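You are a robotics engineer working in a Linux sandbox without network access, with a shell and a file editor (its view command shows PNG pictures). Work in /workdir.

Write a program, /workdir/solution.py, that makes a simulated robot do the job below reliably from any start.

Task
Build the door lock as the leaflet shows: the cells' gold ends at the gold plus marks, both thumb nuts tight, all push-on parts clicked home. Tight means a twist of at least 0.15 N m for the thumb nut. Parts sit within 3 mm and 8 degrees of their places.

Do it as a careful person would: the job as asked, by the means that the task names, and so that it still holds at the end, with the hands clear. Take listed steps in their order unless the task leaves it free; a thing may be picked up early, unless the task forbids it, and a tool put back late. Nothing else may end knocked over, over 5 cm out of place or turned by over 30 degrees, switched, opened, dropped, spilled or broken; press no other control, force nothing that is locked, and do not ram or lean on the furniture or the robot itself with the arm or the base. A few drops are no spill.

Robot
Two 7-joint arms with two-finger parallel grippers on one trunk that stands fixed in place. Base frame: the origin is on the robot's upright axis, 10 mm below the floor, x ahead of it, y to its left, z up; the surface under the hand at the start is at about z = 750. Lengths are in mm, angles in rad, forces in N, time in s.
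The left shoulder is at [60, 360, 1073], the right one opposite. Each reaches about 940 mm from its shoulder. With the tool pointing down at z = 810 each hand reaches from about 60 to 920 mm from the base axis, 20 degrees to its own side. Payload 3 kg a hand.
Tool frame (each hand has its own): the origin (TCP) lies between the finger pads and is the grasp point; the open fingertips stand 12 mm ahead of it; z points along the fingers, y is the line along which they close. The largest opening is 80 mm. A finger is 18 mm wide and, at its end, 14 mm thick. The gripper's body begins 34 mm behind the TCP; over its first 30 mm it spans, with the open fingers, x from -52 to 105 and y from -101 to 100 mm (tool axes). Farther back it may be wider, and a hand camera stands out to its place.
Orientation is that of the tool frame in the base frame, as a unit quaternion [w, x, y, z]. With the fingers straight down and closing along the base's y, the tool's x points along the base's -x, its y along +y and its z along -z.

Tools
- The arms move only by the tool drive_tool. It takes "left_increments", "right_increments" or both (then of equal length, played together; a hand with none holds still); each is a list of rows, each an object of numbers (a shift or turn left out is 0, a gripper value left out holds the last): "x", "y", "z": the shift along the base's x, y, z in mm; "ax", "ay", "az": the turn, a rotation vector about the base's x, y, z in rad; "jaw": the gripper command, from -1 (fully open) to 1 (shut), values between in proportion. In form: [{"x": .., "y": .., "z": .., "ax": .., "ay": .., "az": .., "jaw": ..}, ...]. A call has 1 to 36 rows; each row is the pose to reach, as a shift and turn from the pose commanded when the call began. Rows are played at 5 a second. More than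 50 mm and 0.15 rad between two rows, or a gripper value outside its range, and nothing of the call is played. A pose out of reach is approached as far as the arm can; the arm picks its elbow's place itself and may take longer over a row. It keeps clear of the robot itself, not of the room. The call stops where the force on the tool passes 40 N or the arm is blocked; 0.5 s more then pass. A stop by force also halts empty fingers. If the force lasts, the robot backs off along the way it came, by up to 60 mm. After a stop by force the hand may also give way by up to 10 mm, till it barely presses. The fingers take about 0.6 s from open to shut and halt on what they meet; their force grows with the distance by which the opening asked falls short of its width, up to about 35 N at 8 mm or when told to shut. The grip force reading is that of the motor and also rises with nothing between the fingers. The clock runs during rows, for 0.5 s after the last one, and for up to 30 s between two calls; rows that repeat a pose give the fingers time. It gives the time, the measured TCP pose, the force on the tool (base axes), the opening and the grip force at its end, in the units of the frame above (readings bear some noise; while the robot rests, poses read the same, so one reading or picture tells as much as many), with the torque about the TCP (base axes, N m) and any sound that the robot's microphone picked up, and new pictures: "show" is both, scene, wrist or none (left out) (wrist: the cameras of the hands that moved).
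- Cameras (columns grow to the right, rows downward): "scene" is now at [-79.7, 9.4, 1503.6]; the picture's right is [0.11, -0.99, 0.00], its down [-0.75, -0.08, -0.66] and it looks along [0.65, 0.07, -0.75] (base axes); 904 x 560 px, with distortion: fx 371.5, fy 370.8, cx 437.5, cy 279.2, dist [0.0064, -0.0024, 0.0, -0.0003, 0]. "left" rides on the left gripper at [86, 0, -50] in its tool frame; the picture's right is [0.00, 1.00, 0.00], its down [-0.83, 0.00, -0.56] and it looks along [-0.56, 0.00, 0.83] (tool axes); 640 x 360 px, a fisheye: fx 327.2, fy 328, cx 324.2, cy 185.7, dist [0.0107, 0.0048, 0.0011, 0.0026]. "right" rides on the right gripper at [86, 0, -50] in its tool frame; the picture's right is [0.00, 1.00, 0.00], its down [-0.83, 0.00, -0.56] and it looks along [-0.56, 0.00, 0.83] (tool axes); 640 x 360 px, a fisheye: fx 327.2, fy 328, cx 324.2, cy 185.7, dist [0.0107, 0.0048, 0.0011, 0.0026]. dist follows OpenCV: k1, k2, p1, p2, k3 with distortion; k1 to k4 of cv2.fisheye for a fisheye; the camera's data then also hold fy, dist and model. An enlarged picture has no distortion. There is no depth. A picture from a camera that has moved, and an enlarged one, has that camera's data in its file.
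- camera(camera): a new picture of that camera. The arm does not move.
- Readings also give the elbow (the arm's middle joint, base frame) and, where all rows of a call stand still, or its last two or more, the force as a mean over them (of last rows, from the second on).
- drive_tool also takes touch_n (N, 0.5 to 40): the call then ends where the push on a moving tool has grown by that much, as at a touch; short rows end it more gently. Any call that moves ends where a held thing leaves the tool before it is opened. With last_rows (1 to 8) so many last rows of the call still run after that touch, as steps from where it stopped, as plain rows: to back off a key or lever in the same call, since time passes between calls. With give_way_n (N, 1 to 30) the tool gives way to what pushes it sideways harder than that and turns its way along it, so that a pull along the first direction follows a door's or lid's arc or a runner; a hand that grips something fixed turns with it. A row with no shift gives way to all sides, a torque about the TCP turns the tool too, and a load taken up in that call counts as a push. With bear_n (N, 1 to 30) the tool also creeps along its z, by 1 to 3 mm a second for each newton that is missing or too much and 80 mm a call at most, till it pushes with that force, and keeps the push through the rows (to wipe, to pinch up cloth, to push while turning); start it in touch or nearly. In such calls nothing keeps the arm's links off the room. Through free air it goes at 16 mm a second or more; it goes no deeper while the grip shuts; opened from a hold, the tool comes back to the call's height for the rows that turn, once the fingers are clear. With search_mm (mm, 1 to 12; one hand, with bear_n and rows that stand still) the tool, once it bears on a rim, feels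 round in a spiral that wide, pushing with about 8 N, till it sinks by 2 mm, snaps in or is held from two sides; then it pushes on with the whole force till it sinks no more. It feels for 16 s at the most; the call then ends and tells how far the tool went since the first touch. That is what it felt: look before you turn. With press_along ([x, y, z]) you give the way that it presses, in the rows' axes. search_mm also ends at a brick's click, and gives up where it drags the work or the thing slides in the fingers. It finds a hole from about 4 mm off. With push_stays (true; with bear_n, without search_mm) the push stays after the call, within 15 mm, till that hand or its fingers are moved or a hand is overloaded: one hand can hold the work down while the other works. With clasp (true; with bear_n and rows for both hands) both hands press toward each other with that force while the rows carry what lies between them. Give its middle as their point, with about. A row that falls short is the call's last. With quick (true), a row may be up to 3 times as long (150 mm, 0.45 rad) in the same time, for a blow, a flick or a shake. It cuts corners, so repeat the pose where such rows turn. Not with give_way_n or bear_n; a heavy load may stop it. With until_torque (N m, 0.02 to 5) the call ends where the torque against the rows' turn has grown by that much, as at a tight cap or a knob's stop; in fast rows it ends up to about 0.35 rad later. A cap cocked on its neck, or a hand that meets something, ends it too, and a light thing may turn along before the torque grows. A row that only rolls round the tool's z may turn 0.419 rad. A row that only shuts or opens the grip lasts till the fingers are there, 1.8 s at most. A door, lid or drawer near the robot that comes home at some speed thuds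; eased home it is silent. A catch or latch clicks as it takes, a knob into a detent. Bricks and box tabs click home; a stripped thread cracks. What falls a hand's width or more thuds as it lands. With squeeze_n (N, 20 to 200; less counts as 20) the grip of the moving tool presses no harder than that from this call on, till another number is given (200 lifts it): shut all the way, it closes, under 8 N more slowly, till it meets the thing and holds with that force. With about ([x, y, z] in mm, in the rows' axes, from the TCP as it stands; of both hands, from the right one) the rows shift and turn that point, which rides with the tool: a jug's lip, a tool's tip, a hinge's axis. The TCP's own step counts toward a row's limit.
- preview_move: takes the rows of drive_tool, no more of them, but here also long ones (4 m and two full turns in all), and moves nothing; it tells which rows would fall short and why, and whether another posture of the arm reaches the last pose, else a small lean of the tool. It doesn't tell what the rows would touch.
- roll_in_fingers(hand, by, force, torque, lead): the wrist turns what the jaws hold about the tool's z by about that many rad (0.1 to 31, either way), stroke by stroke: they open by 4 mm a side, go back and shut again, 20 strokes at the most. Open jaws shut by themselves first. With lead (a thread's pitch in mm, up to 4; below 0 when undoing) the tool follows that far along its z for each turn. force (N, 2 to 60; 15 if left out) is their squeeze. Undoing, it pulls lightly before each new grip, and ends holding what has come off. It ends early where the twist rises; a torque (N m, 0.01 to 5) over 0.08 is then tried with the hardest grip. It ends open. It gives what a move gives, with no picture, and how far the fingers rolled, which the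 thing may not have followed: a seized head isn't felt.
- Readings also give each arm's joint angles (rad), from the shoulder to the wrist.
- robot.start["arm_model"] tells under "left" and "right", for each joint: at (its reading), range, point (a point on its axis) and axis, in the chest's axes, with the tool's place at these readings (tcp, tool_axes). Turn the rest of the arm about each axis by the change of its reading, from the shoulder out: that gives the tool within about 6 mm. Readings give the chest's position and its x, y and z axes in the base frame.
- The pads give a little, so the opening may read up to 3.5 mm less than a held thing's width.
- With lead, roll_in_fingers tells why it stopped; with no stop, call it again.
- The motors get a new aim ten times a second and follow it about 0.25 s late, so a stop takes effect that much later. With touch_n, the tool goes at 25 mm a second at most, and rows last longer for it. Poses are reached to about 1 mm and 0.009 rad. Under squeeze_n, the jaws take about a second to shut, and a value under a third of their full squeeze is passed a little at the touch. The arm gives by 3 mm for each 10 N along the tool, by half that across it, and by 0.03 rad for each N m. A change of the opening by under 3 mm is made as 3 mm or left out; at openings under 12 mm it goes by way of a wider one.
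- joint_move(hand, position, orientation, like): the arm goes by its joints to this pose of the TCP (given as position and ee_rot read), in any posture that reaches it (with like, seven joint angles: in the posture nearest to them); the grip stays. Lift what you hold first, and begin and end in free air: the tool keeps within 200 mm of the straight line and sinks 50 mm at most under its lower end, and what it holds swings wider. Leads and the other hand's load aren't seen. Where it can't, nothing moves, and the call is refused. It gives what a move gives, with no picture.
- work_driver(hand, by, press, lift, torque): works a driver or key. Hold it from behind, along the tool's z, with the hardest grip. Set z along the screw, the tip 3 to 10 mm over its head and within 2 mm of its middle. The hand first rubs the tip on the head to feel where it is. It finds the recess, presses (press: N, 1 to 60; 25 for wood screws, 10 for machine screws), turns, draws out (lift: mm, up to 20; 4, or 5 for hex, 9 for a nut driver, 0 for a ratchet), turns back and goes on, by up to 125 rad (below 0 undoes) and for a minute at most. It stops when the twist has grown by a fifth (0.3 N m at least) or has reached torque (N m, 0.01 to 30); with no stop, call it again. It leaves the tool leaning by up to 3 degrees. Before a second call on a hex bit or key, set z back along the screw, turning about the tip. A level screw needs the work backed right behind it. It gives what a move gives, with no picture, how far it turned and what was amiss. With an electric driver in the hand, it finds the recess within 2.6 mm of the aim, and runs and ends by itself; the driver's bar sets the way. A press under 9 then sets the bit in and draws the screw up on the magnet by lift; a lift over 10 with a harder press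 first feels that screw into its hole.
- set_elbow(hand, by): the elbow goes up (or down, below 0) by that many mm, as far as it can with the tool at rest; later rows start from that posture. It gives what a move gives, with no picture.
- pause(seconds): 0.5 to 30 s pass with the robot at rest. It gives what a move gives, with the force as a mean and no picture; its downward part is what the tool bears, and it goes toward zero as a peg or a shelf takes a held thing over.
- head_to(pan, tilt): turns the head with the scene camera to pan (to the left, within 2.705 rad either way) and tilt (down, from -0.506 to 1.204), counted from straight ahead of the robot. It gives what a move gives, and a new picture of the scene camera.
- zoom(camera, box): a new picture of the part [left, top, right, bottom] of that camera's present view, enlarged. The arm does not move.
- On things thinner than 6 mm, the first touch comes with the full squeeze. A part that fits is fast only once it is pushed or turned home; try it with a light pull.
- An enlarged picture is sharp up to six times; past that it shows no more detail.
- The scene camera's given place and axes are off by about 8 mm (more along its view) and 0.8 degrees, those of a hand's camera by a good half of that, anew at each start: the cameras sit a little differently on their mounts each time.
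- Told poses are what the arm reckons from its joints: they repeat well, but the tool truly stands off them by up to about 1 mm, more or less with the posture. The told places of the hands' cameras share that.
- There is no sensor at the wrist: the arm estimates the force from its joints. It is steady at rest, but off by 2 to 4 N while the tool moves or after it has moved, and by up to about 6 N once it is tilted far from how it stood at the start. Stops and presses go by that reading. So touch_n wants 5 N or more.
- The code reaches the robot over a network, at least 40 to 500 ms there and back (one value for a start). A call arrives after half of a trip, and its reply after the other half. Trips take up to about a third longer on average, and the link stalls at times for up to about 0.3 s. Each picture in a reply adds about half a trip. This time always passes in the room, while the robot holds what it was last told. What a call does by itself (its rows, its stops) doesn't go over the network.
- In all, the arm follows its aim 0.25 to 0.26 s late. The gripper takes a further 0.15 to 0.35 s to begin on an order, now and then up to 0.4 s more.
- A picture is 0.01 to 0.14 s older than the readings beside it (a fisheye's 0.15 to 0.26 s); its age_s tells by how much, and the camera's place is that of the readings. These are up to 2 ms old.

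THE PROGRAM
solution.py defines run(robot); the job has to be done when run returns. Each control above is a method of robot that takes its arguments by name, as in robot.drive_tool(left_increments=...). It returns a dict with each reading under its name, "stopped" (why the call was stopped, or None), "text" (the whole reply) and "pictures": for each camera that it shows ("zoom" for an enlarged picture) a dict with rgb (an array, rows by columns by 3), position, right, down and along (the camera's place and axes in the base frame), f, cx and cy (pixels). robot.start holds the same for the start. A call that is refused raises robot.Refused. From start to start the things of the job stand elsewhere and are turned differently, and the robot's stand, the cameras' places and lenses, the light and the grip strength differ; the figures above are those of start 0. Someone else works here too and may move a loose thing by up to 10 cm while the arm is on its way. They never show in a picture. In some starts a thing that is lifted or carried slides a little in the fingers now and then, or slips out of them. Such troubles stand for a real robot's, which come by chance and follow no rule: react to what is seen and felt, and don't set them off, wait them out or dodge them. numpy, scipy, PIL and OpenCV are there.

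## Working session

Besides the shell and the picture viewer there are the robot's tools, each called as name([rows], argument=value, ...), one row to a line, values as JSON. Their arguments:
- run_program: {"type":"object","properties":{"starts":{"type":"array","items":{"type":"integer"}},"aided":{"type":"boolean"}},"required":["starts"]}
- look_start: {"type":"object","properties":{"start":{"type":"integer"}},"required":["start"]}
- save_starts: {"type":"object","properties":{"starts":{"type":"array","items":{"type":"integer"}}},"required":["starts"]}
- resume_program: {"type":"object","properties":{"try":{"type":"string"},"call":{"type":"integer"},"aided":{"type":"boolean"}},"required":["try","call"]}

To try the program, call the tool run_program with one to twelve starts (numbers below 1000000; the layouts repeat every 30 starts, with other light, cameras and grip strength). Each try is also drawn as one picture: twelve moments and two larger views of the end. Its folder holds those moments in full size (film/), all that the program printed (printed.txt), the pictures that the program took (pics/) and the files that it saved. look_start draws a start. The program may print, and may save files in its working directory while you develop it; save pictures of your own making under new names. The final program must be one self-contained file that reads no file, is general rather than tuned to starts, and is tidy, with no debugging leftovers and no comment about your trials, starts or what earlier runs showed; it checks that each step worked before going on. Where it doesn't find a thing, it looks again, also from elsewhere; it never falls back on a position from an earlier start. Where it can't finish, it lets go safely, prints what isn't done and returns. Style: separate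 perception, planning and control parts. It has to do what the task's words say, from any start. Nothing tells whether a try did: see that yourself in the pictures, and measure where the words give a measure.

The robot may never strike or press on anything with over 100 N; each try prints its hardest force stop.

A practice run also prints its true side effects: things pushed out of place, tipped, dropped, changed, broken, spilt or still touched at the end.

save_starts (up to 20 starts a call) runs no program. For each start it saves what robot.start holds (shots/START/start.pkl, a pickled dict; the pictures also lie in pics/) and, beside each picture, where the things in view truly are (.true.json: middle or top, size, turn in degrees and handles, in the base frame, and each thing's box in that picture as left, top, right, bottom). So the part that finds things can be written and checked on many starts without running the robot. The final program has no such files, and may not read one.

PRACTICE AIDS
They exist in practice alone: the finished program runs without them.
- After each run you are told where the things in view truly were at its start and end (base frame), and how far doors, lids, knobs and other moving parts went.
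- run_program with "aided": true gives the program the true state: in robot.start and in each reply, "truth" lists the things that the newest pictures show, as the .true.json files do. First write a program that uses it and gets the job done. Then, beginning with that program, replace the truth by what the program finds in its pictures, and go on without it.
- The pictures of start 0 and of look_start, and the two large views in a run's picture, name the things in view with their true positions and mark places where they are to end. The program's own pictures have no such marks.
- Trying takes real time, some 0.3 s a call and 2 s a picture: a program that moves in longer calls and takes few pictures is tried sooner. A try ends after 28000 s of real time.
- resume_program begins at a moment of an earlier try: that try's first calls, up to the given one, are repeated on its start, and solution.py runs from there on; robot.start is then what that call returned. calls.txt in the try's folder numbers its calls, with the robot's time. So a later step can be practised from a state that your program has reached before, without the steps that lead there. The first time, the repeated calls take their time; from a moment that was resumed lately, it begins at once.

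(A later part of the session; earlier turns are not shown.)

```bash
cd /workdir && cat $(ls -d runs/* | tail -1)/printed.txt
```

```text
 [0. 0. 0.] 0 err [ 0.  -0.1  0.2] rot [0. 0. 0.] [-1.4, -0.3, 0.3]
 [0. 0. 0.] 0 err [ 0.  -0.1  0.1] rot [0. 0. 0.] [-1.3, -0.4, 0.4]
 [0. 0. 0.] 0 err [ 0.  -0.1  0.1] rot [0. 0. 0.] [-1.3, -0.5, 0.4]
 [0. 0. 0.] 5 err [ 0.  -0.1  0.1] rot [0. 0. 0.] [-1.3, -0.4, 0.3]
 [0.2 0.  0. ] 0 err [-0.2 -0.1  0.1] rot [0. 0. 0.] [-1.4, -0.4, 0.4]
 [0.2 0.  0. ] 0 err [ 0.1 -0.1  0.3] rot [0. 0. 0.] [-0.6, -0.7, 0.0]
 [0.2 0.  0. ] 0 err [-0.1 -0.2  0.4] rot [0. 0. 0.] [-0.6, -0.6, 0.1]
 [0.2 0.  0. ] 0 err [-0.3 -0.2  0.4] rot [0. 0. 0.] [-0.6, -0.7, 0.0]
 [0.2 0.  0. ] 0 err [ 0.7 -0.3  0.6] rot [0. 0. 0.] [-1.0, -0.7, -0.7]
 [0.2 0.  0. ] 0 err [ 0.3 -0.2  0.5] rot [0. 0. 0.] [-1.1, -0.8, -0.8]
 [-0.2  0.   0. ] 0 err [ 0.6 -0.3  0.6] rot [0. 0. 0.] [-1.1, -0.8, -0.7]
 [-0.2  0.   0. ] 0 err [ 0.8 -0.3  0.5] rot [0. 0. 0.] [-1.0, -0.7, -0.7]
 [-0.2  0.   0. ] 0 err [ 0.9 -0.3  0.5] rot [0. 0. 0.] [-1.0, -0.7, -0.7]
 [-0.2  0.   0. ] 0 err [ 0.1 -0.4  0.5] rot [0. 0. 0.] [-0.5, 0.0, -0.9]
 [-0.2  0.   0. ] 0 err [ 0.4 -0.3  0.6] rot [0. 0. 0.] [-0.3, 0.0, -0.8]
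 [-0.2  0.   0. ] 0 err [ 0.6 -0.3  0.5] rot [0. 0. 0.] [-0.5, -0.1, -0.8]
 [0.  0.5 0. ] 0 err [ 0.6 -0.8  0.5] rot [0. 0. 0.] [-0.5, 0.1, -0.8]
 [0.  0.5 0. ] 0 err [ 0.5 -0.1  0.4] rot [0. 0. 0.] [-1.0, 0.5, 0.2]
 [0.  0.5 0. ] 0 err [ 0.6 -0.7  0.4] rot [0. 0. 0.] [-1.1, 0.6, 0.2]
 [0.  0.5 0. ] 0 err [ 0.4 -0.1  0.1] rot [0. 0. 0.] [-0.2, -0.4, 0.1]
 [0.  0.5 0. ] 0 err [ 0.4 -0.7  0.1] rot [0. 0. 0.] [-0.3, -0.4, 0.0]
 [ 0.  -0.5  0. ] 0 err [ 0.4 -0.2  0.1] rot [0. 0. 0.] [-0.2, -0.4, 0.0]
 [ 0.  -0.5  0. ] 0 err [ 0.6 -0.8  0.3] rot [0. 0. 0.] [-0.2, -0.8, 0.7]
 [ 0.  -0.5  0. ] 0 err [ 0.6 -0.3  0.2] rot [0. 0. 0.] [-0.2, -0.9, 0.6]
 [ 0.  -0.5  0. ] 0 err [ 0.5 -0.5  0.4] rot [0. 0. 0.] [-0.7, -1.3, 0.5]
 [ 0.  -0.5  0. ] 0 err [0.4 0.1 0.2] rot [0. 0. 0.] [-0.7, -1.4, 0.5]
 [ 0.  0. -1.] 0 err [ 0.7 -0.2  0.2] rot [0. 0. 0.] [-0.5, -1.5, 0.5]
 [ 0.  0. -1.] 0 err [0.8 0.  0.3] rot [0. 0. 0.] [-0.3, -1.3, 0.6]
 [ 0.  0. -1.] 0 err [0.5 0.  0.3] rot [0. 0. 0.] [-0.1, -1.1, 0.1]
 [ 0.  0. -1.] 0 err [0.7 0.2 0.4] rot [0. 0. 0.] [0.8, -0.5, -0.3]
 [ 0.  0. -1.] 0 err [ 0.8 -0.3  0.4] rot [0. 0. 0.] [0.4, -1.1, 0.3]
 [ 0.  0. -1.] 0 err [ 0.6 -0.3  0.4] rot [0. 0. 0.] [0.1, -0.6, 0.6]
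 [ 0.  0. -5.] 1 err [ 0.4 -0.3  0.6] rot [0. 0. 0.] [-1.4, -0.9, -0.1]
 [ 0.  0. -5.] 1 err [ 0.4 -0.2  0.5] rot [0. 0. 0.] [-1.1, -1.8, 0.3]
 [ 0.  0. -5.] 1 err [ 0.6 -0.2  1.2] rot [0. 0. 0.] [-0.3, -1.5, -0.1]
 [ 0.  0. -5.] 1 err [ 0.6 -0.2  0.8] rot [0. 0. 0.] [-0.5, -1.8, -0.7]
 [ 0.  0. 26.] 1 err [ 0.4 -0.1  0.3] rot [0. 0. 0.] [-1.1, -1.2, 0.0]
 [  0.   0. -26.] 1 err [ 0.7 -0.9  0.6] rot [0. 0. 0.] [-0.2, -1.1, 0.2]
 [0. 0. 0.] 0 err [ 0.7 -0.8  0.8] rot [0. 0. 0.] [-0.1, -1.1, 0.2]
 [ 0.  0. 26.] 1 err [0.3 0.  0. ] rot [0. 0. 0.] [-1.3, -1.7, -0.5]
 [  0.   0. -26.] 1 err [ 0.6 -0.7  0.5] rot [0. 0. 0.] [-0.1, -1.5, 0.6]
 [0. 0. 0.] 0 err [ 0.5 -0.7  0.7] rot [0. 0. 0.] [0.0, -1.4, 0.5]
 [ 0.  0. 26.] 1 err [-0.  -0.7  0.4] rot [0. 0. 0.] [-1.0, -1.4, -0.4]
 [  0.   0. -26.] 1 err [ 0.7 -0.8  0.7] rot [0. 0. 0.] [-0.9, -1.3, 1.5]
 [0. 0. 0.] 0 err [ 0.7 -0.8  0.8] rot [0. 0. 0.] [-1.0, -1.2, 1.5]
 [ 0.  0. 26.] 1 err [ 0.1 -0.2  0.1] rot [0. 0. 0.] [-0.9, -0.5, -0.5]
touch [  0.   0. -26.] 1 err [ 0.5 -0.4  0.7] rot [0. 0. 0.] [-0.3, -0.6, 1.3]
 [0. 0. 0.] 0 err [ 0.5 -0.3  0.5] rot [0. 0. 0.] [-0.4, -0.6, 1.3]
 [ 0.  0. 26.] 1 err [-0.1 -0.7  0.9] rot [0. 0. 0.] [0.2, -0.6, -0.2]
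touch [  0.   0. -26.] 1 err [0.4 0.  0.8] rot [0. 0. 0.] [-1.5, -1.0, -0.2]
 [0. 0. 0.] 0 err [0.4 0.  0.9] rot [0. 0. 0.] [-1.6, -1.0, -0.2]
 [ 3.8 -4.   0. ] 1 err [ 0.1 -0.   0.7] rot [0. 0. 0.] [-1.5, -0.3, 0.3]
 [-3.8  4.  -0. ] 1 err [ 0.9 -0.7  0.7] rot [0. 0. 0.] [-0.4, -0.7, -1.5]
 [0. 0. 0.] 3 err [ 0.8 -0.7  0.7] rot [0. 0. 0.] [-0.4, -0.7, -1.6]
 [  3.1 -16.1   0. ] 1 err [-0.3 -0.   0.8] rot [0. 0. 0.] [-0.1, -0.4, 0.7]
 [-3.1 16.1 -0. ] 1 err [0.6 0.  1. ] rot [0. 0. 0.] [-0.4, -1.8, -0.1]
 [0. 0. 0.] 3 err [ 0.5 -0.1  0.9] rot [0. 0. 0.] [-0.3, -1.7, -0.1]
 [39.1 28.4 -0. ] 1 err [ 0.8 -0.1  0.7] rot [0. 0. 0.] [-0.7, -0.2, -1.4]
 [-39.1 -28.4   0. ] 1 err [ 0.8 -0.2  1.1] rot [0. 0. 0.] [0.3, -1.2, -0.5]
 [0. 0. 0.] 3 err [ 0.8 -0.1  1. ] rot [0. 0. 0.] [0.3, -1.1, -0.5]
 [-38.  -18.7   0. ] 1 err [-0.  -0.1  0.4] rot [0. 0. 0.] [-0.6, -1.9, -0.2]
 [38.  18.7 -0. ] 1 err [ 0.6 -0.2  0.7] rot [0. 0. 0.] [-0.9, -0.8, -0.3]
 [0. 0. 0.] 3 err [ 0.6 -0.3  0.7] rot [0. 0. 0.] [-0.9, -0.9, -0.3]
```

```bash
cd /workdir && ls -la . src dev runs
```

```text
.:
total 40
drwxr-xr-x  8 agent agent 4096 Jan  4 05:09 .
drwxr-xr-x 22 root  root  4096 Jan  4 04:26 ..
drwxr-xr-x  2 agent agent 4096 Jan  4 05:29 dev
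drwxr-xr-x  2 agent agent 4096 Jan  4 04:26 pics
drwxr-xr-x 10 agent agent 4096 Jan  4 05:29 runs
drwxr-xr-x 32 agent agent 4096 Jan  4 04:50 shots
-rw-r--r--  1 agent agent 3569 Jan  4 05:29 solution.py
drwxr-xr-x  2 agent agent 4096 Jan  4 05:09 src
drwxr-xr-x  3 agent agent 4096 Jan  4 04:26 start0

dev:
total 116
drwxr-xr-x 2 agent agent  4096 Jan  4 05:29 .
drwxr-xr-x 8 agent agent  4096 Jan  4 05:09 ..
-rw-r--r-- 1 agent agent   293 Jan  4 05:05 cal0.pkl
-rw-r--r-- 1 agent agent  2192 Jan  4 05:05 cal0.py
-rw-r--r-- 1 agent agent   293 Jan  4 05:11 cal1.pkl
-rw-r--r-- 1 agent agent  8367 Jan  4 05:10 case_fit.pkl
-rw-r--r-- 1 agent agent  8623 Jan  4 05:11 case_fit2.pkl
-rw-r--r-- 1 agent agent   655 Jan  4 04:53 e1.py
-rw-r--r-- 1 agent agent   492 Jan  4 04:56 e2.py
-rw-r--r-- 1 agent agent   570 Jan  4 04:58 e3.py
-rw-r--r-- 1 agent agent  1124 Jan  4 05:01 e4.py
-rw-r--r-- 1 agent agent  2507 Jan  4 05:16 e5.py
-rw-r--r-- 1 agent agent  1222 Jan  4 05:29 e6.py
-rw-r--r-- 1 agent agent  2347 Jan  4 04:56 explib.py
-rw-r--r-- 1 agent agent  3804 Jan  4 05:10 m_case.py
-rw-r--r-- 1 agent agent  1373 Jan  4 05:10 m_case2.py
-rw-r--r-- 1 agent agent  5638 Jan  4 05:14 m_parts.py
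-rw-r--r-- 1 agent agent  2839 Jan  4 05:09 meas.py
-rw-r--r-- 1 agent agent   629 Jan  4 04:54 mont.py
-rw-r--r-- 1 agent agent  1425 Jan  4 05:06 ortho.py
-rw-r--r-- 1 agent agent 13107 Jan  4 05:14 parts_fit.pkl

runs:
total 40
drwxr-xr-x 10 agent agent 4096 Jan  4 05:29 .
drwxr-xr-x  8 agent agent 4096 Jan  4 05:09 ..
drwxr-xr-x  4 agent agent 4096 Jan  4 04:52 003_start0
drwxr-xr-x  4 agent agent 4096 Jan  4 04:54 004_start0
drwxr-xr-x  4 agent agent 4096 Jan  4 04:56 005_start0
drwxr-xr-x  4 agent agent 4096 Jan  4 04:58 006_start0
drwxr-xr-x  4 agent agent 4096 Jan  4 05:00 007_start0
drwxr-xr-x  4 agent agent 4096 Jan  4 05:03 008_start0
drwxr-xr-x  4 agent agent 4096 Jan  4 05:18 009_start0
drwxr-xr-x  4 agent agent 4096 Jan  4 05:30 010_start0

src:
total 32
drwxr-xr-x 2 agent agent  4096 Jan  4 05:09 .
drwxr-xr-x 8 agent agent  4096 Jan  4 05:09 ..
-rw-r--r-- 1 agent agent  2356 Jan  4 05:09 a_head.py
-rw-r--r-- 1 agent agent  6757 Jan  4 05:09 b_shape.py
-rw-r--r-- 1 agent agent 10008 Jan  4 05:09 d_view.py
```

```bash
cd /workdir && cat src/a_head.py src/b_shape.py src/d_view.py
```

```text
"""Builds the door lock of the leaflet with two arms.

Geometry    poses as 4x4 matrices
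Models      the parts as solids, and their seats in the case
Perception  finds the parts in pictures by their colours and by fitting the models' edges
Planning    kinematics, clearances, and the choice of hands, grips and places
Control     guarded arm and finger moves
Job         the leaflet's steps, each checked before the next

Lengths are in mm, angles in rad, forces in N.
"""
from dataclasses import dataclass, field
from functools import cached_property

import cv2
import numpy as np
from scipy.optimize import linear_sum_assignment
from scipy.spatial.transform import Rotation

# =====================================================================================
# Geometry
# =====================================================================================

X, Y, Z = np.eye(3)


def turn(vector):
    return Rotation.from_rotvec(vector).as_matrix()


def turn_vector(matrix):
    return Rotation.from_matrix(matrix[:3, :3]).as_rotvec()


def pose(position=(0, 0, 0), rotation=None):
    matrix = np.eye(4)
    matrix[:3, 3] = position
    if rotation is not None:
        matrix[:3, :3] = rotation
    return matrix


def flat_pose(x, y, z, yaw=0.0):
    return pose((x, y, z), turn(Z * yaw))


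def inverse(matrix):
    return pose(-matrix[:3, :3].T @ matrix[:3, 3], matrix[:3, :3].T)


def apply(matrix, points):
    return np.asarray(points, float) @ matrix[:3, :3].T + matrix[:3, 3]


def shifted(matrix, vector):
    return pose(matrix[:3, 3] + vector, matrix[:3, :3])


def nudged(matrix, change):
    """The pose shifted by change[:3] and turned by change[3:6], both in its own axes."""
    return matrix @ pose(change[:3], turn(change[3:6]))


def offset(start, end):
    """The change for which nudged(start, change) is end."""
    step = inverse(start) @ end
    return np.r_[step[:3, 3], turn_vector(step)]


def yaw_of(matrix):
    return np.arctan2(matrix[1, 0] - matrix[0, 1], matrix[0, 0] + matrix[1, 1])


def tilt_of(matrix):
    return np.arccos(np.clip(matrix[2, 2], -1, 1))


def wrap(angle, period=2 * np.pi):
    return (angle + period / 2) % period - period / 2


def unit(vectors):
    return vectors / (np.linalg.norm(vectors, axis=-1, keepdims=True) + 1e-12)


def norm(vector):
    return float(np.linalg.norm(vector))


# =====================================================================================
# Models
# =====================================================================================

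class Shape:
    """A thing as solids that block the view, and as points along the edges that show in pictures.

    An edge point has a place on the core of its rounding, a tangent, the normals of the two faces
    that meet there, and the rounding's radius.
    """

    def __init__(self, spacing=1.5):
        self.spacing = spacing
        self.rows = []
        self.boxes = []
        self.rods = []

    @cached_property
    def edges(self):
        return np.vstack(self.rows)

    def _fractions(self, length):
        count = int(length / self.spacing + 0.37) + 1
        return (np.arange(count)[:, None] + 0.5) / count

    def _add(self, points, tangents, first, second, rounding):
        columns = np.broadcast_arrays(points, tangents, first, second)
        self.rows.append(np.hstack(columns + (np.full((len(points), 1), rounding),)))

    def line(self, start, end, first=Z, second=Z, rounding=0.0):
        start, end = np.array(start, float), np.array(end, float)
        points = start + self._fractions(norm(end - start)) * (end - start)
        self._add(points, unit(end - start), first, second, rounding)
        return self

    def circle(self, x, y, z, radius, face=Z, side=0, rounding=0.0):
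        """A round mark (side 0), an outer rim (side 1) or the rim of a hole (side -1)."""
        angle = 2 * np.pi * self._fractions(2 * np.pi * radius)
        outward = np.cos(angle) * X + np.sin(angle) * Y
        core = (x, y, z) + outward * (radius - side * rounding) - face * rounding
        self._add(core, np.cross(Z, outward), face, side * outward if side else face, rounding)
        return self

    def mark(self, x0, x1, y0, y1, z):
        corners = [(x0, y0, z), (x1, y0, z), (x1, y1, z), (x0, y1, z)]
        for start, end in zip(corners, corners[1:] + corners[:1]):
            self.line(start, end)
        return self

    def box(self, x0, x1, y0, y1, z0, z1, rounding=0.0, show="top sides"):
        self.boxes.append((x0, y0, z0, x1, y1, z1))
        r = rounding
        corners = [(x0 + r, y0 + r), (x1 - r, y0 + r), (x1 - r, y1 - r), (x0 + r, y1 - r)]
        normals = [-Y, X, Y, -X]
        for i, (corner, normal) in enumerate(zip(corners, normals)):
            following = corners[(i + 1) % 4]
            if "top" in show:
                self.line((*corner, z1 - r), (*following, z1 - r), Z, normal, r)
            if "foot" in show:
                self.line((*corner, z0 + r), (*following, z0 + r), -Z, normal, r)
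            if "sides" in show:
                self.line((*corner, z0 + r), (*corner, z1 - r), normal, normals[i - 1], r)
        return self

    def rod(self, x, y, radius, z0, z1, rounding=0.0, show="top sides", solid=True):
        if solid:
            self.rods.append((x, y, radius, z0, z1))
        if "top" in show:
            self.circle(x, y, z1, radius, Z, 1, rounding)
        if "foot" in show:
            self.circle(x, y, z0, radius, -Z, 1, rounding)
        if "sides" in show:
            for way in (1, -1):
                ends = [(x, y, z0 + rounding), (x, y, z1 - rounding)][::way]
                self.line(*ends, 0 * Z, 0 * Z, radius)
        return self

    def gear(self, count, root, tip, root_width, tip_width, height):
        self.rods.append((0, 0, root, 0, height))
        for k in range(count):
            rotation = turn(Z * 2 * np.pi * k / count)
            outline = [(root, -root_width / 2), (tip, -tip_width / 2), (tip, tip_width / 2), (root, root_width / 2)]
            corners = [rotation @ (x, y, height) for x, y in outline]
            normals = [unit(np.cross(b - a, Z)) for a, b in zip(corners, corners[1:])]
            for a, b, normal in zip(corners, corners[1:], normals):
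                self.line(a, b, Z, normal)
            for i in (1, 2):
                self.line(corners[i] - Z * height, corners[i], normals[i - 1], normals[i])
            self.line(corners[1] - Z * height, corners[2] - Z * height, -Z, normals[1])
        return self

    def outline(self, eye):
        """Where the edges lie as seen from eye, and which of them face it."""
        core, tangent, first, second = (self.edges[:, i:i + 3] for i in (0, 3, 6, 9))
        rounding = self.edges[:, 12:]
        distance = np.linalg.norm(eye - core, axis=1, keepdims=True)
        sight = (eye - core) / distance
        across = unit(np.cross(tangent, sight))
        between = first + second
        across[np.sum(across * between, axis=1) < 0] *= -1
        facing = np.sum(first * sight, axis=1) > 0, np.sum(second * sight, axis=1) > 0
        flank = ~first.any(axis=1)
        crease = facing[0] & facing[1]
        outward = np.where(crease[:, None], unit(between), unit(across + sight * rounding / distance))
        seen = (facing[0] | facing[1] | flank) & ~(crease & (rounding[:, 0] > 1.5))
        return core + outward * rounding, tangent, seen

    def hides(self, points, eye, margin=-0.25):
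        """Which of the points lie behind the solids, these grown by margin."""
        hidden = np.zeros(len(points), bool)
        ray = eye - points
        ray[np.abs(ray) < 1e-6] = 1e-6
        near = 0.6 / np.linalg.norm(ray, axis=1)
        for box in self.boxes:
            low, high = (np.subtract(box[:3], margin) - points) / ray, (np.add(box[3:], margin) - points) / ray
            enter, leave = np.minimum(low, high).max(axis=1), np.maximum(low, high).min(axis=1)
            hidden |= (leave > np.maximum(enter, near)) & (enter < 1)
        square = np.sum(ray[:, :2] ** 2, axis=1)
        for x, y, radius, z0, z1 in self.rods:
            start = points[:, :2] - (x, y)
            middle = -np.sum(start * ray[:, :2], axis=1) / square
            half = middle ** 2 - (np.sum(start ** 2, axis=1) - (radius + margin) ** 2) / square
            half = np.sqrt(np.maximum(half, 0))
            low, high = (z0 - margin - points[:, 2]) / ray[:, 2], (z1 + margin - points[:, 2]) / ray[:, 2]
            enter = np.maximum(middle - half, np.minimum(low, high))
            leave = np.minimum(middle + half, np.maximum(low, high))
            hidden |= (leave > np.maximum(enter, near)) & (enter < 1)
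        return hidden


@dataclass
class Body:
    """A shape at a pose, at the size that it has here."""
    shape: Shape
    pose: np.ndarray
    scale: float = 1.0

    def to_world(self, points):
        return apply(self.pose, np.asarray(points, float) * self.scale)

    def to_own(self, points):
        return apply(inverse(self.pose), points) / self.scale

    def at(self, new_pose):
        return Body(self.shape, new_pose, self.scale)


# =====================================================================================
# Perception
# =====================================================================================

class View:
    """An enlarged picture, which has no distortion, and the pose of its camera."""

    def __init__(self, picture, mount_error=None):
        axes = np.array([picture["right"], picture["down"], picture["along"]], float).T
        self.told = pose(picture["position"], Rotation.from_matrix(axes).as_matrix())
        self.pose = self.told if mount_error is None else nudged(self.told, mount_error)
        self.rgb = picture["rgb"]
        self.f = picture["f"]
        self.centre = np.array([picture["cx"], picture["cy"]])
        self.size = np.array(self.rgb.shape[1::-1])

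    @property
    def eye(self):
        return self.pose[:3, 3]

    @cached_property
    def smooth(self):
        return cv2.GaussianBlur(self.rgb.astype(np.float32), (0, 0), 1.0)

    def project(self, points, camera=None):
        local = apply(inverse(self.pose if camera is None else camera), points)
        return local[..., :2] / np.maximum(local[..., 2:], 1.0) * self.f + self.centre

    def on_level(self, pixels, z):
        """The points at height z that show at the pixels."""
        pixels = (np.asarray(pixels, float) - self.centre) / self.f
        rays = np.concatenate([pixels, np.ones_like(pixels[..., :1])], axis=-1) @ self.pose[:3, :3].T
        return self.eye + rays * (z - self.eye[2]) / rays[..., 2:]

    def pixel_size(self, points):
        return apply(inverse(self.pose), points)[..., 2] / self.f

    def contains(self, pixels, margin=3):
        return np.all((pixels > margin) & (pixels < self.size - 1 - margin), axis=-1)

    def colours(self, pixels):
        grid = np.atleast_2d(pixels).astype(np.float32)
        grid = grid[None] if grid.ndim == 2 else grid
        found = cv2.remap(self.smooth, grid[..., 0], grid[..., 1], cv2.INTER_LINEAR, borderMode=cv2.BORDER_REPLICATE)
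        return found.reshape(*np.shape(pixels)[:-1], 3)

    def unhidden(self, points, blockers, margin=1.0):
        seen = self.contains(self.project(points))
        for blocker in blockers:
            seen[seen] = ~blocker.shape.hides(blocker.to_own(points[seen]), blocker.to_own(self.eye), margin)
        return seen

    def edges_of(self, body, blockers=()):
        """The body's edge points in sight: their rows in the shape, own places, pixels and normals in the picture."""
        eye = body.to_own(self.eye)
        own, tangent, seen = body.shape.outline(eye)
        seen[seen] = self.unhidden(body.to_world(own[seen]), blockers)
        seen[seen] = ~body.shape.hides(own[seen], eye)
        own, tangent = own[seen], tangent[seen]
        pixels = self.project(body.to_world(own))
        along = unit(self.project(body.to_world(own + 0.1 * tangent)) - pixels)
        return np.flatnonzero(seen), own, pixels, along[:, ::-1] * (1, -1)


@dataclass
class Matches:
    """Edge points of a body, each with the nearby edge that a view shows."""
    view: View
    rows: np.ndarray
    own: np.ndarray
    normals: np.ndarray
    found: np.ndarray
    weights: np.ndarray
    pixel_size: np.ndarray

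    def misses(self, body, camera=None):
        """How far, in mm, each edge point lies off its edge."""
        pixels = self.view.project(body.to_world(self.own), camera)
        return np.sum((pixels - self.found) * self.normals, axis=1) * self.pixel_size


def match_edges(view, body, reach, blockers=()):
    """Searches across each edge of the body, by about reach mm, for a step in colour."""
    rows, own, pixels, normals = view.edges_of(body, blockers)
    pixel_size = view.pixel_size(body.to_world(own))
    if len(rows) == 0:
        return Matches(view, rows, own, normals, pixels, np.zeros(0), pixel_size)
    spread = np.maximum(reach / pixel_size, 1.2)[:, None]
    half = int(min(2 * np.median(spread), 60)) + 3
    steps = np.arange(-half - 1, half + 2)
    track = pixels[:, None] + steps[None, :, None] * normals[:, None]
    along = (normals[:, ::-1] * (1, -1))[:, None]
    profile = sum(view.colours(track + k * along) for k in (-1.5, 0, 1.5)) / 3
    step = np.linalg.norm(profile[:, 2:] - profile[:, :-2], axis=2) / 2
    strength = step / (step + 3.0)
    peak = (step[:, 1:-1] > step[:, :-2]) & (step[:, 1:-1] >= step[:, 2:])
    merit = peak * strength[:, 1:-1] ** 2 * np.exp(-0.5 * (steps[2:-2] / spread) ** 2)
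    each, best = np.arange(len(rows)), merit.argmax(axis=1)
    before, top, after = (step[each, best + k] for k in range(3))
    shift = steps[best + 2] + np.clip(0.5 * (after - before) / (2 * top - before - after + 1e-6), -0.5, 0.5)
    found = pixels + shift[:, None] * normals
    weights = strength[each, best + 1] ** 2 * (merit[each, best] > 0.01) * view.contains(found)
    return Matches(view, rows, own, normals, found, weights, pixel_size)


EDGE_NOISE = 0.35      # mm; well above a single point's noise, since neighbours err alike


def robust_step(misses_at, weights, reach, values, spreads, centre=0.0):
    """One damped Gauss-Newton step on values, which are known beforehand to lie within spreads of centre."""
    spreads = np.asarray(spreads, float)
    misses = misses_at(values)
    slopes = np.array([(misses_at(values + 1e-3 * spread * direction) - misses) / 1e-3
                       for spread, direction in zip(spreads, np.eye(len(values)))]).T
    change = np.zeros(len(values))
    for _ in range(4):
        left = misses + slopes @ change
        weight = weights / (1 + (left / (0.5 * reach)) ** 2) ** 2 / EDGE_NOISE ** 2
        normal = slopes.T @ (slopes * weight[:, None]) + np.eye(len(values))
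        change = -np.linalg.solve(normal, slopes.T @ (weight * misses) + (values - centre) / spreads)
    return values + change * spreads


def support(matches, body, tolerance=0.3):
    """The share of the body's edges in sight that the pictures bear out."""
    count = sum(len(m.rows) for m in matches)
    near = [np.abs(m.misses(body)) < np.maximum(tolerance, 1.2 * m.pixel_size) for m in matches]
    return sum(np.sum((m.weights > 0.1) & close) for m, close in zip(matches, near)) / max(count, 20)


def fit_body(sights, body, spreads, reaches=(1.5, 1.0, 0.6, 0.4, 0.3, 0.3), start=None):
    """Moves the body, within spreads along and about its own axes, onto its edges in the (view, blockers) pairs.

    A seventh spread frees its size. Returns the body and its support.
    """
    def moved(change):
        return Body(body.shape, nudged(body.pose, change), body.scale * (1 + sum(change[6:])))

    change = np.zeros(len(spreads))
    if start is not None:
        change[:6] = offset(body.pose, start)
    for reach in reaches:
        matches = [match_edges(view, moved(change), reach, blockers) for view, blockers in sights]
        change = robust_step(lambda c: np.concatenate([m.misses(moved(c)) for m in matches]),
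                             np.concatenate([m.weights for m in matches]), reach, change, spreads)
    return moved(change), support(matches, moved(change))


class EdgeMap:
    """How clearly each place of a view lies on an edge of each direction, at a coarser pixel size."""
    DIRECTIONS = 8

    def __init__(self, view, shrink, window=None):
        self.view, self.shrink = view, max(shrink, 1.0)
        image = cv2.GaussianBlur(view.rgb.astype(np.float32), (0, 0), max(0.5 * self.shrink, 0.8))
        image = cv2.resize(image, None, fx=1 / self.shrink, fy=1 / self.shrink, interpolation=cv2.INTER_LINEAR)
        across, down = (cv2.Scharr(image, cv2.CV_32F, *order) / 32 for order in ((1, 0), (0, 1)))
        whole = np.sqrt(np.sum(across ** 2 + down ** 2, axis=2)) + 1e-6
        level = 3.0 + 0.6 * cv2.GaussianBlur(whole, (0, 0), 2.5)
        layers = []
        for angle in np.arange(self.DIRECTIONS) * np.pi / self.DIRECTIONS:
            part = np.linalg.norm(across * np.cos(angle) + down * np.sin(angle), axis=2)
            layers.append((part / whole) ** 8 * whole ** 2 / (whole ** 2 + level ** 2))
        self.layers = np.array(layers, np.float32)

    def scan(self, body, radius, blockers=(), most=160):
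        """Slides the body across the picture by up to radius mm. Returns the best score and the shift in pixels."""
        _, _, pixels, normals = self.view.edges_of(body, blockers)
        if len(pixels) < 12:
            return 0.0, np.zeros(2)
        keep = np.linspace(0, len(pixels) - 1, min(most, len(pixels))).astype(int)
        cells = np.round((pixels[keep] + 0.5) / self.shrink - 0.5).astype(int)
        layer = np.round(np.arctan2(normals[keep, 1], normals[keep, 0]) / np.pi * self.DIRECTIONS).astype(int)
        reach = int(radius / self.view.pixel_size(body.pose[:3, 3]) / self.shrink) + 1
        padded = self._padded(reach)
        total = np.zeros((2 * reach + 1,) * 2, np.float32)
        for k, (u, v) in zip(layer % self.DIRECTIONS, cells):
            total += padded[k, v:v + 2 * reach + 1, u:u + 2 * reach + 1]
        v, u = np.unravel_index(total.argmax(), total.shape)
        return total[v, u] / len(keep), (np.array([u, v]) - reach) * self.shrink

    def _padded(self, reach):
        if getattr(self, "_reach", None) != reach:
            self._reach = reach
            self._store = np.pad(self.layers, ((0, 0), (reach, reach + 2), (reach, reach + 2)))
        return self._store


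def search_level(view, bodies, radius, blockers=(), grain=0.7):
    """Tries each body, slid on its level by up to radius mm. Returns (score, body) pairs, the best first."""
    edge_map = EdgeMap(view, grain / view.pixel_size(bodies[0].pose[:3, 3]))
    results = []
    for body in bodies:
        score, shift = edge_map.scan(body, radius, blockers)
        middle = body.to_world(body.shape.edges[:, :3].mean(axis=0))
        step = view.on_level(view.project(middle) + shift, middle[2]) - middle
        results.append((score, body.at(shifted(body.pose, step))))
    return sorted(results, key=lambda result: -result[0])
```

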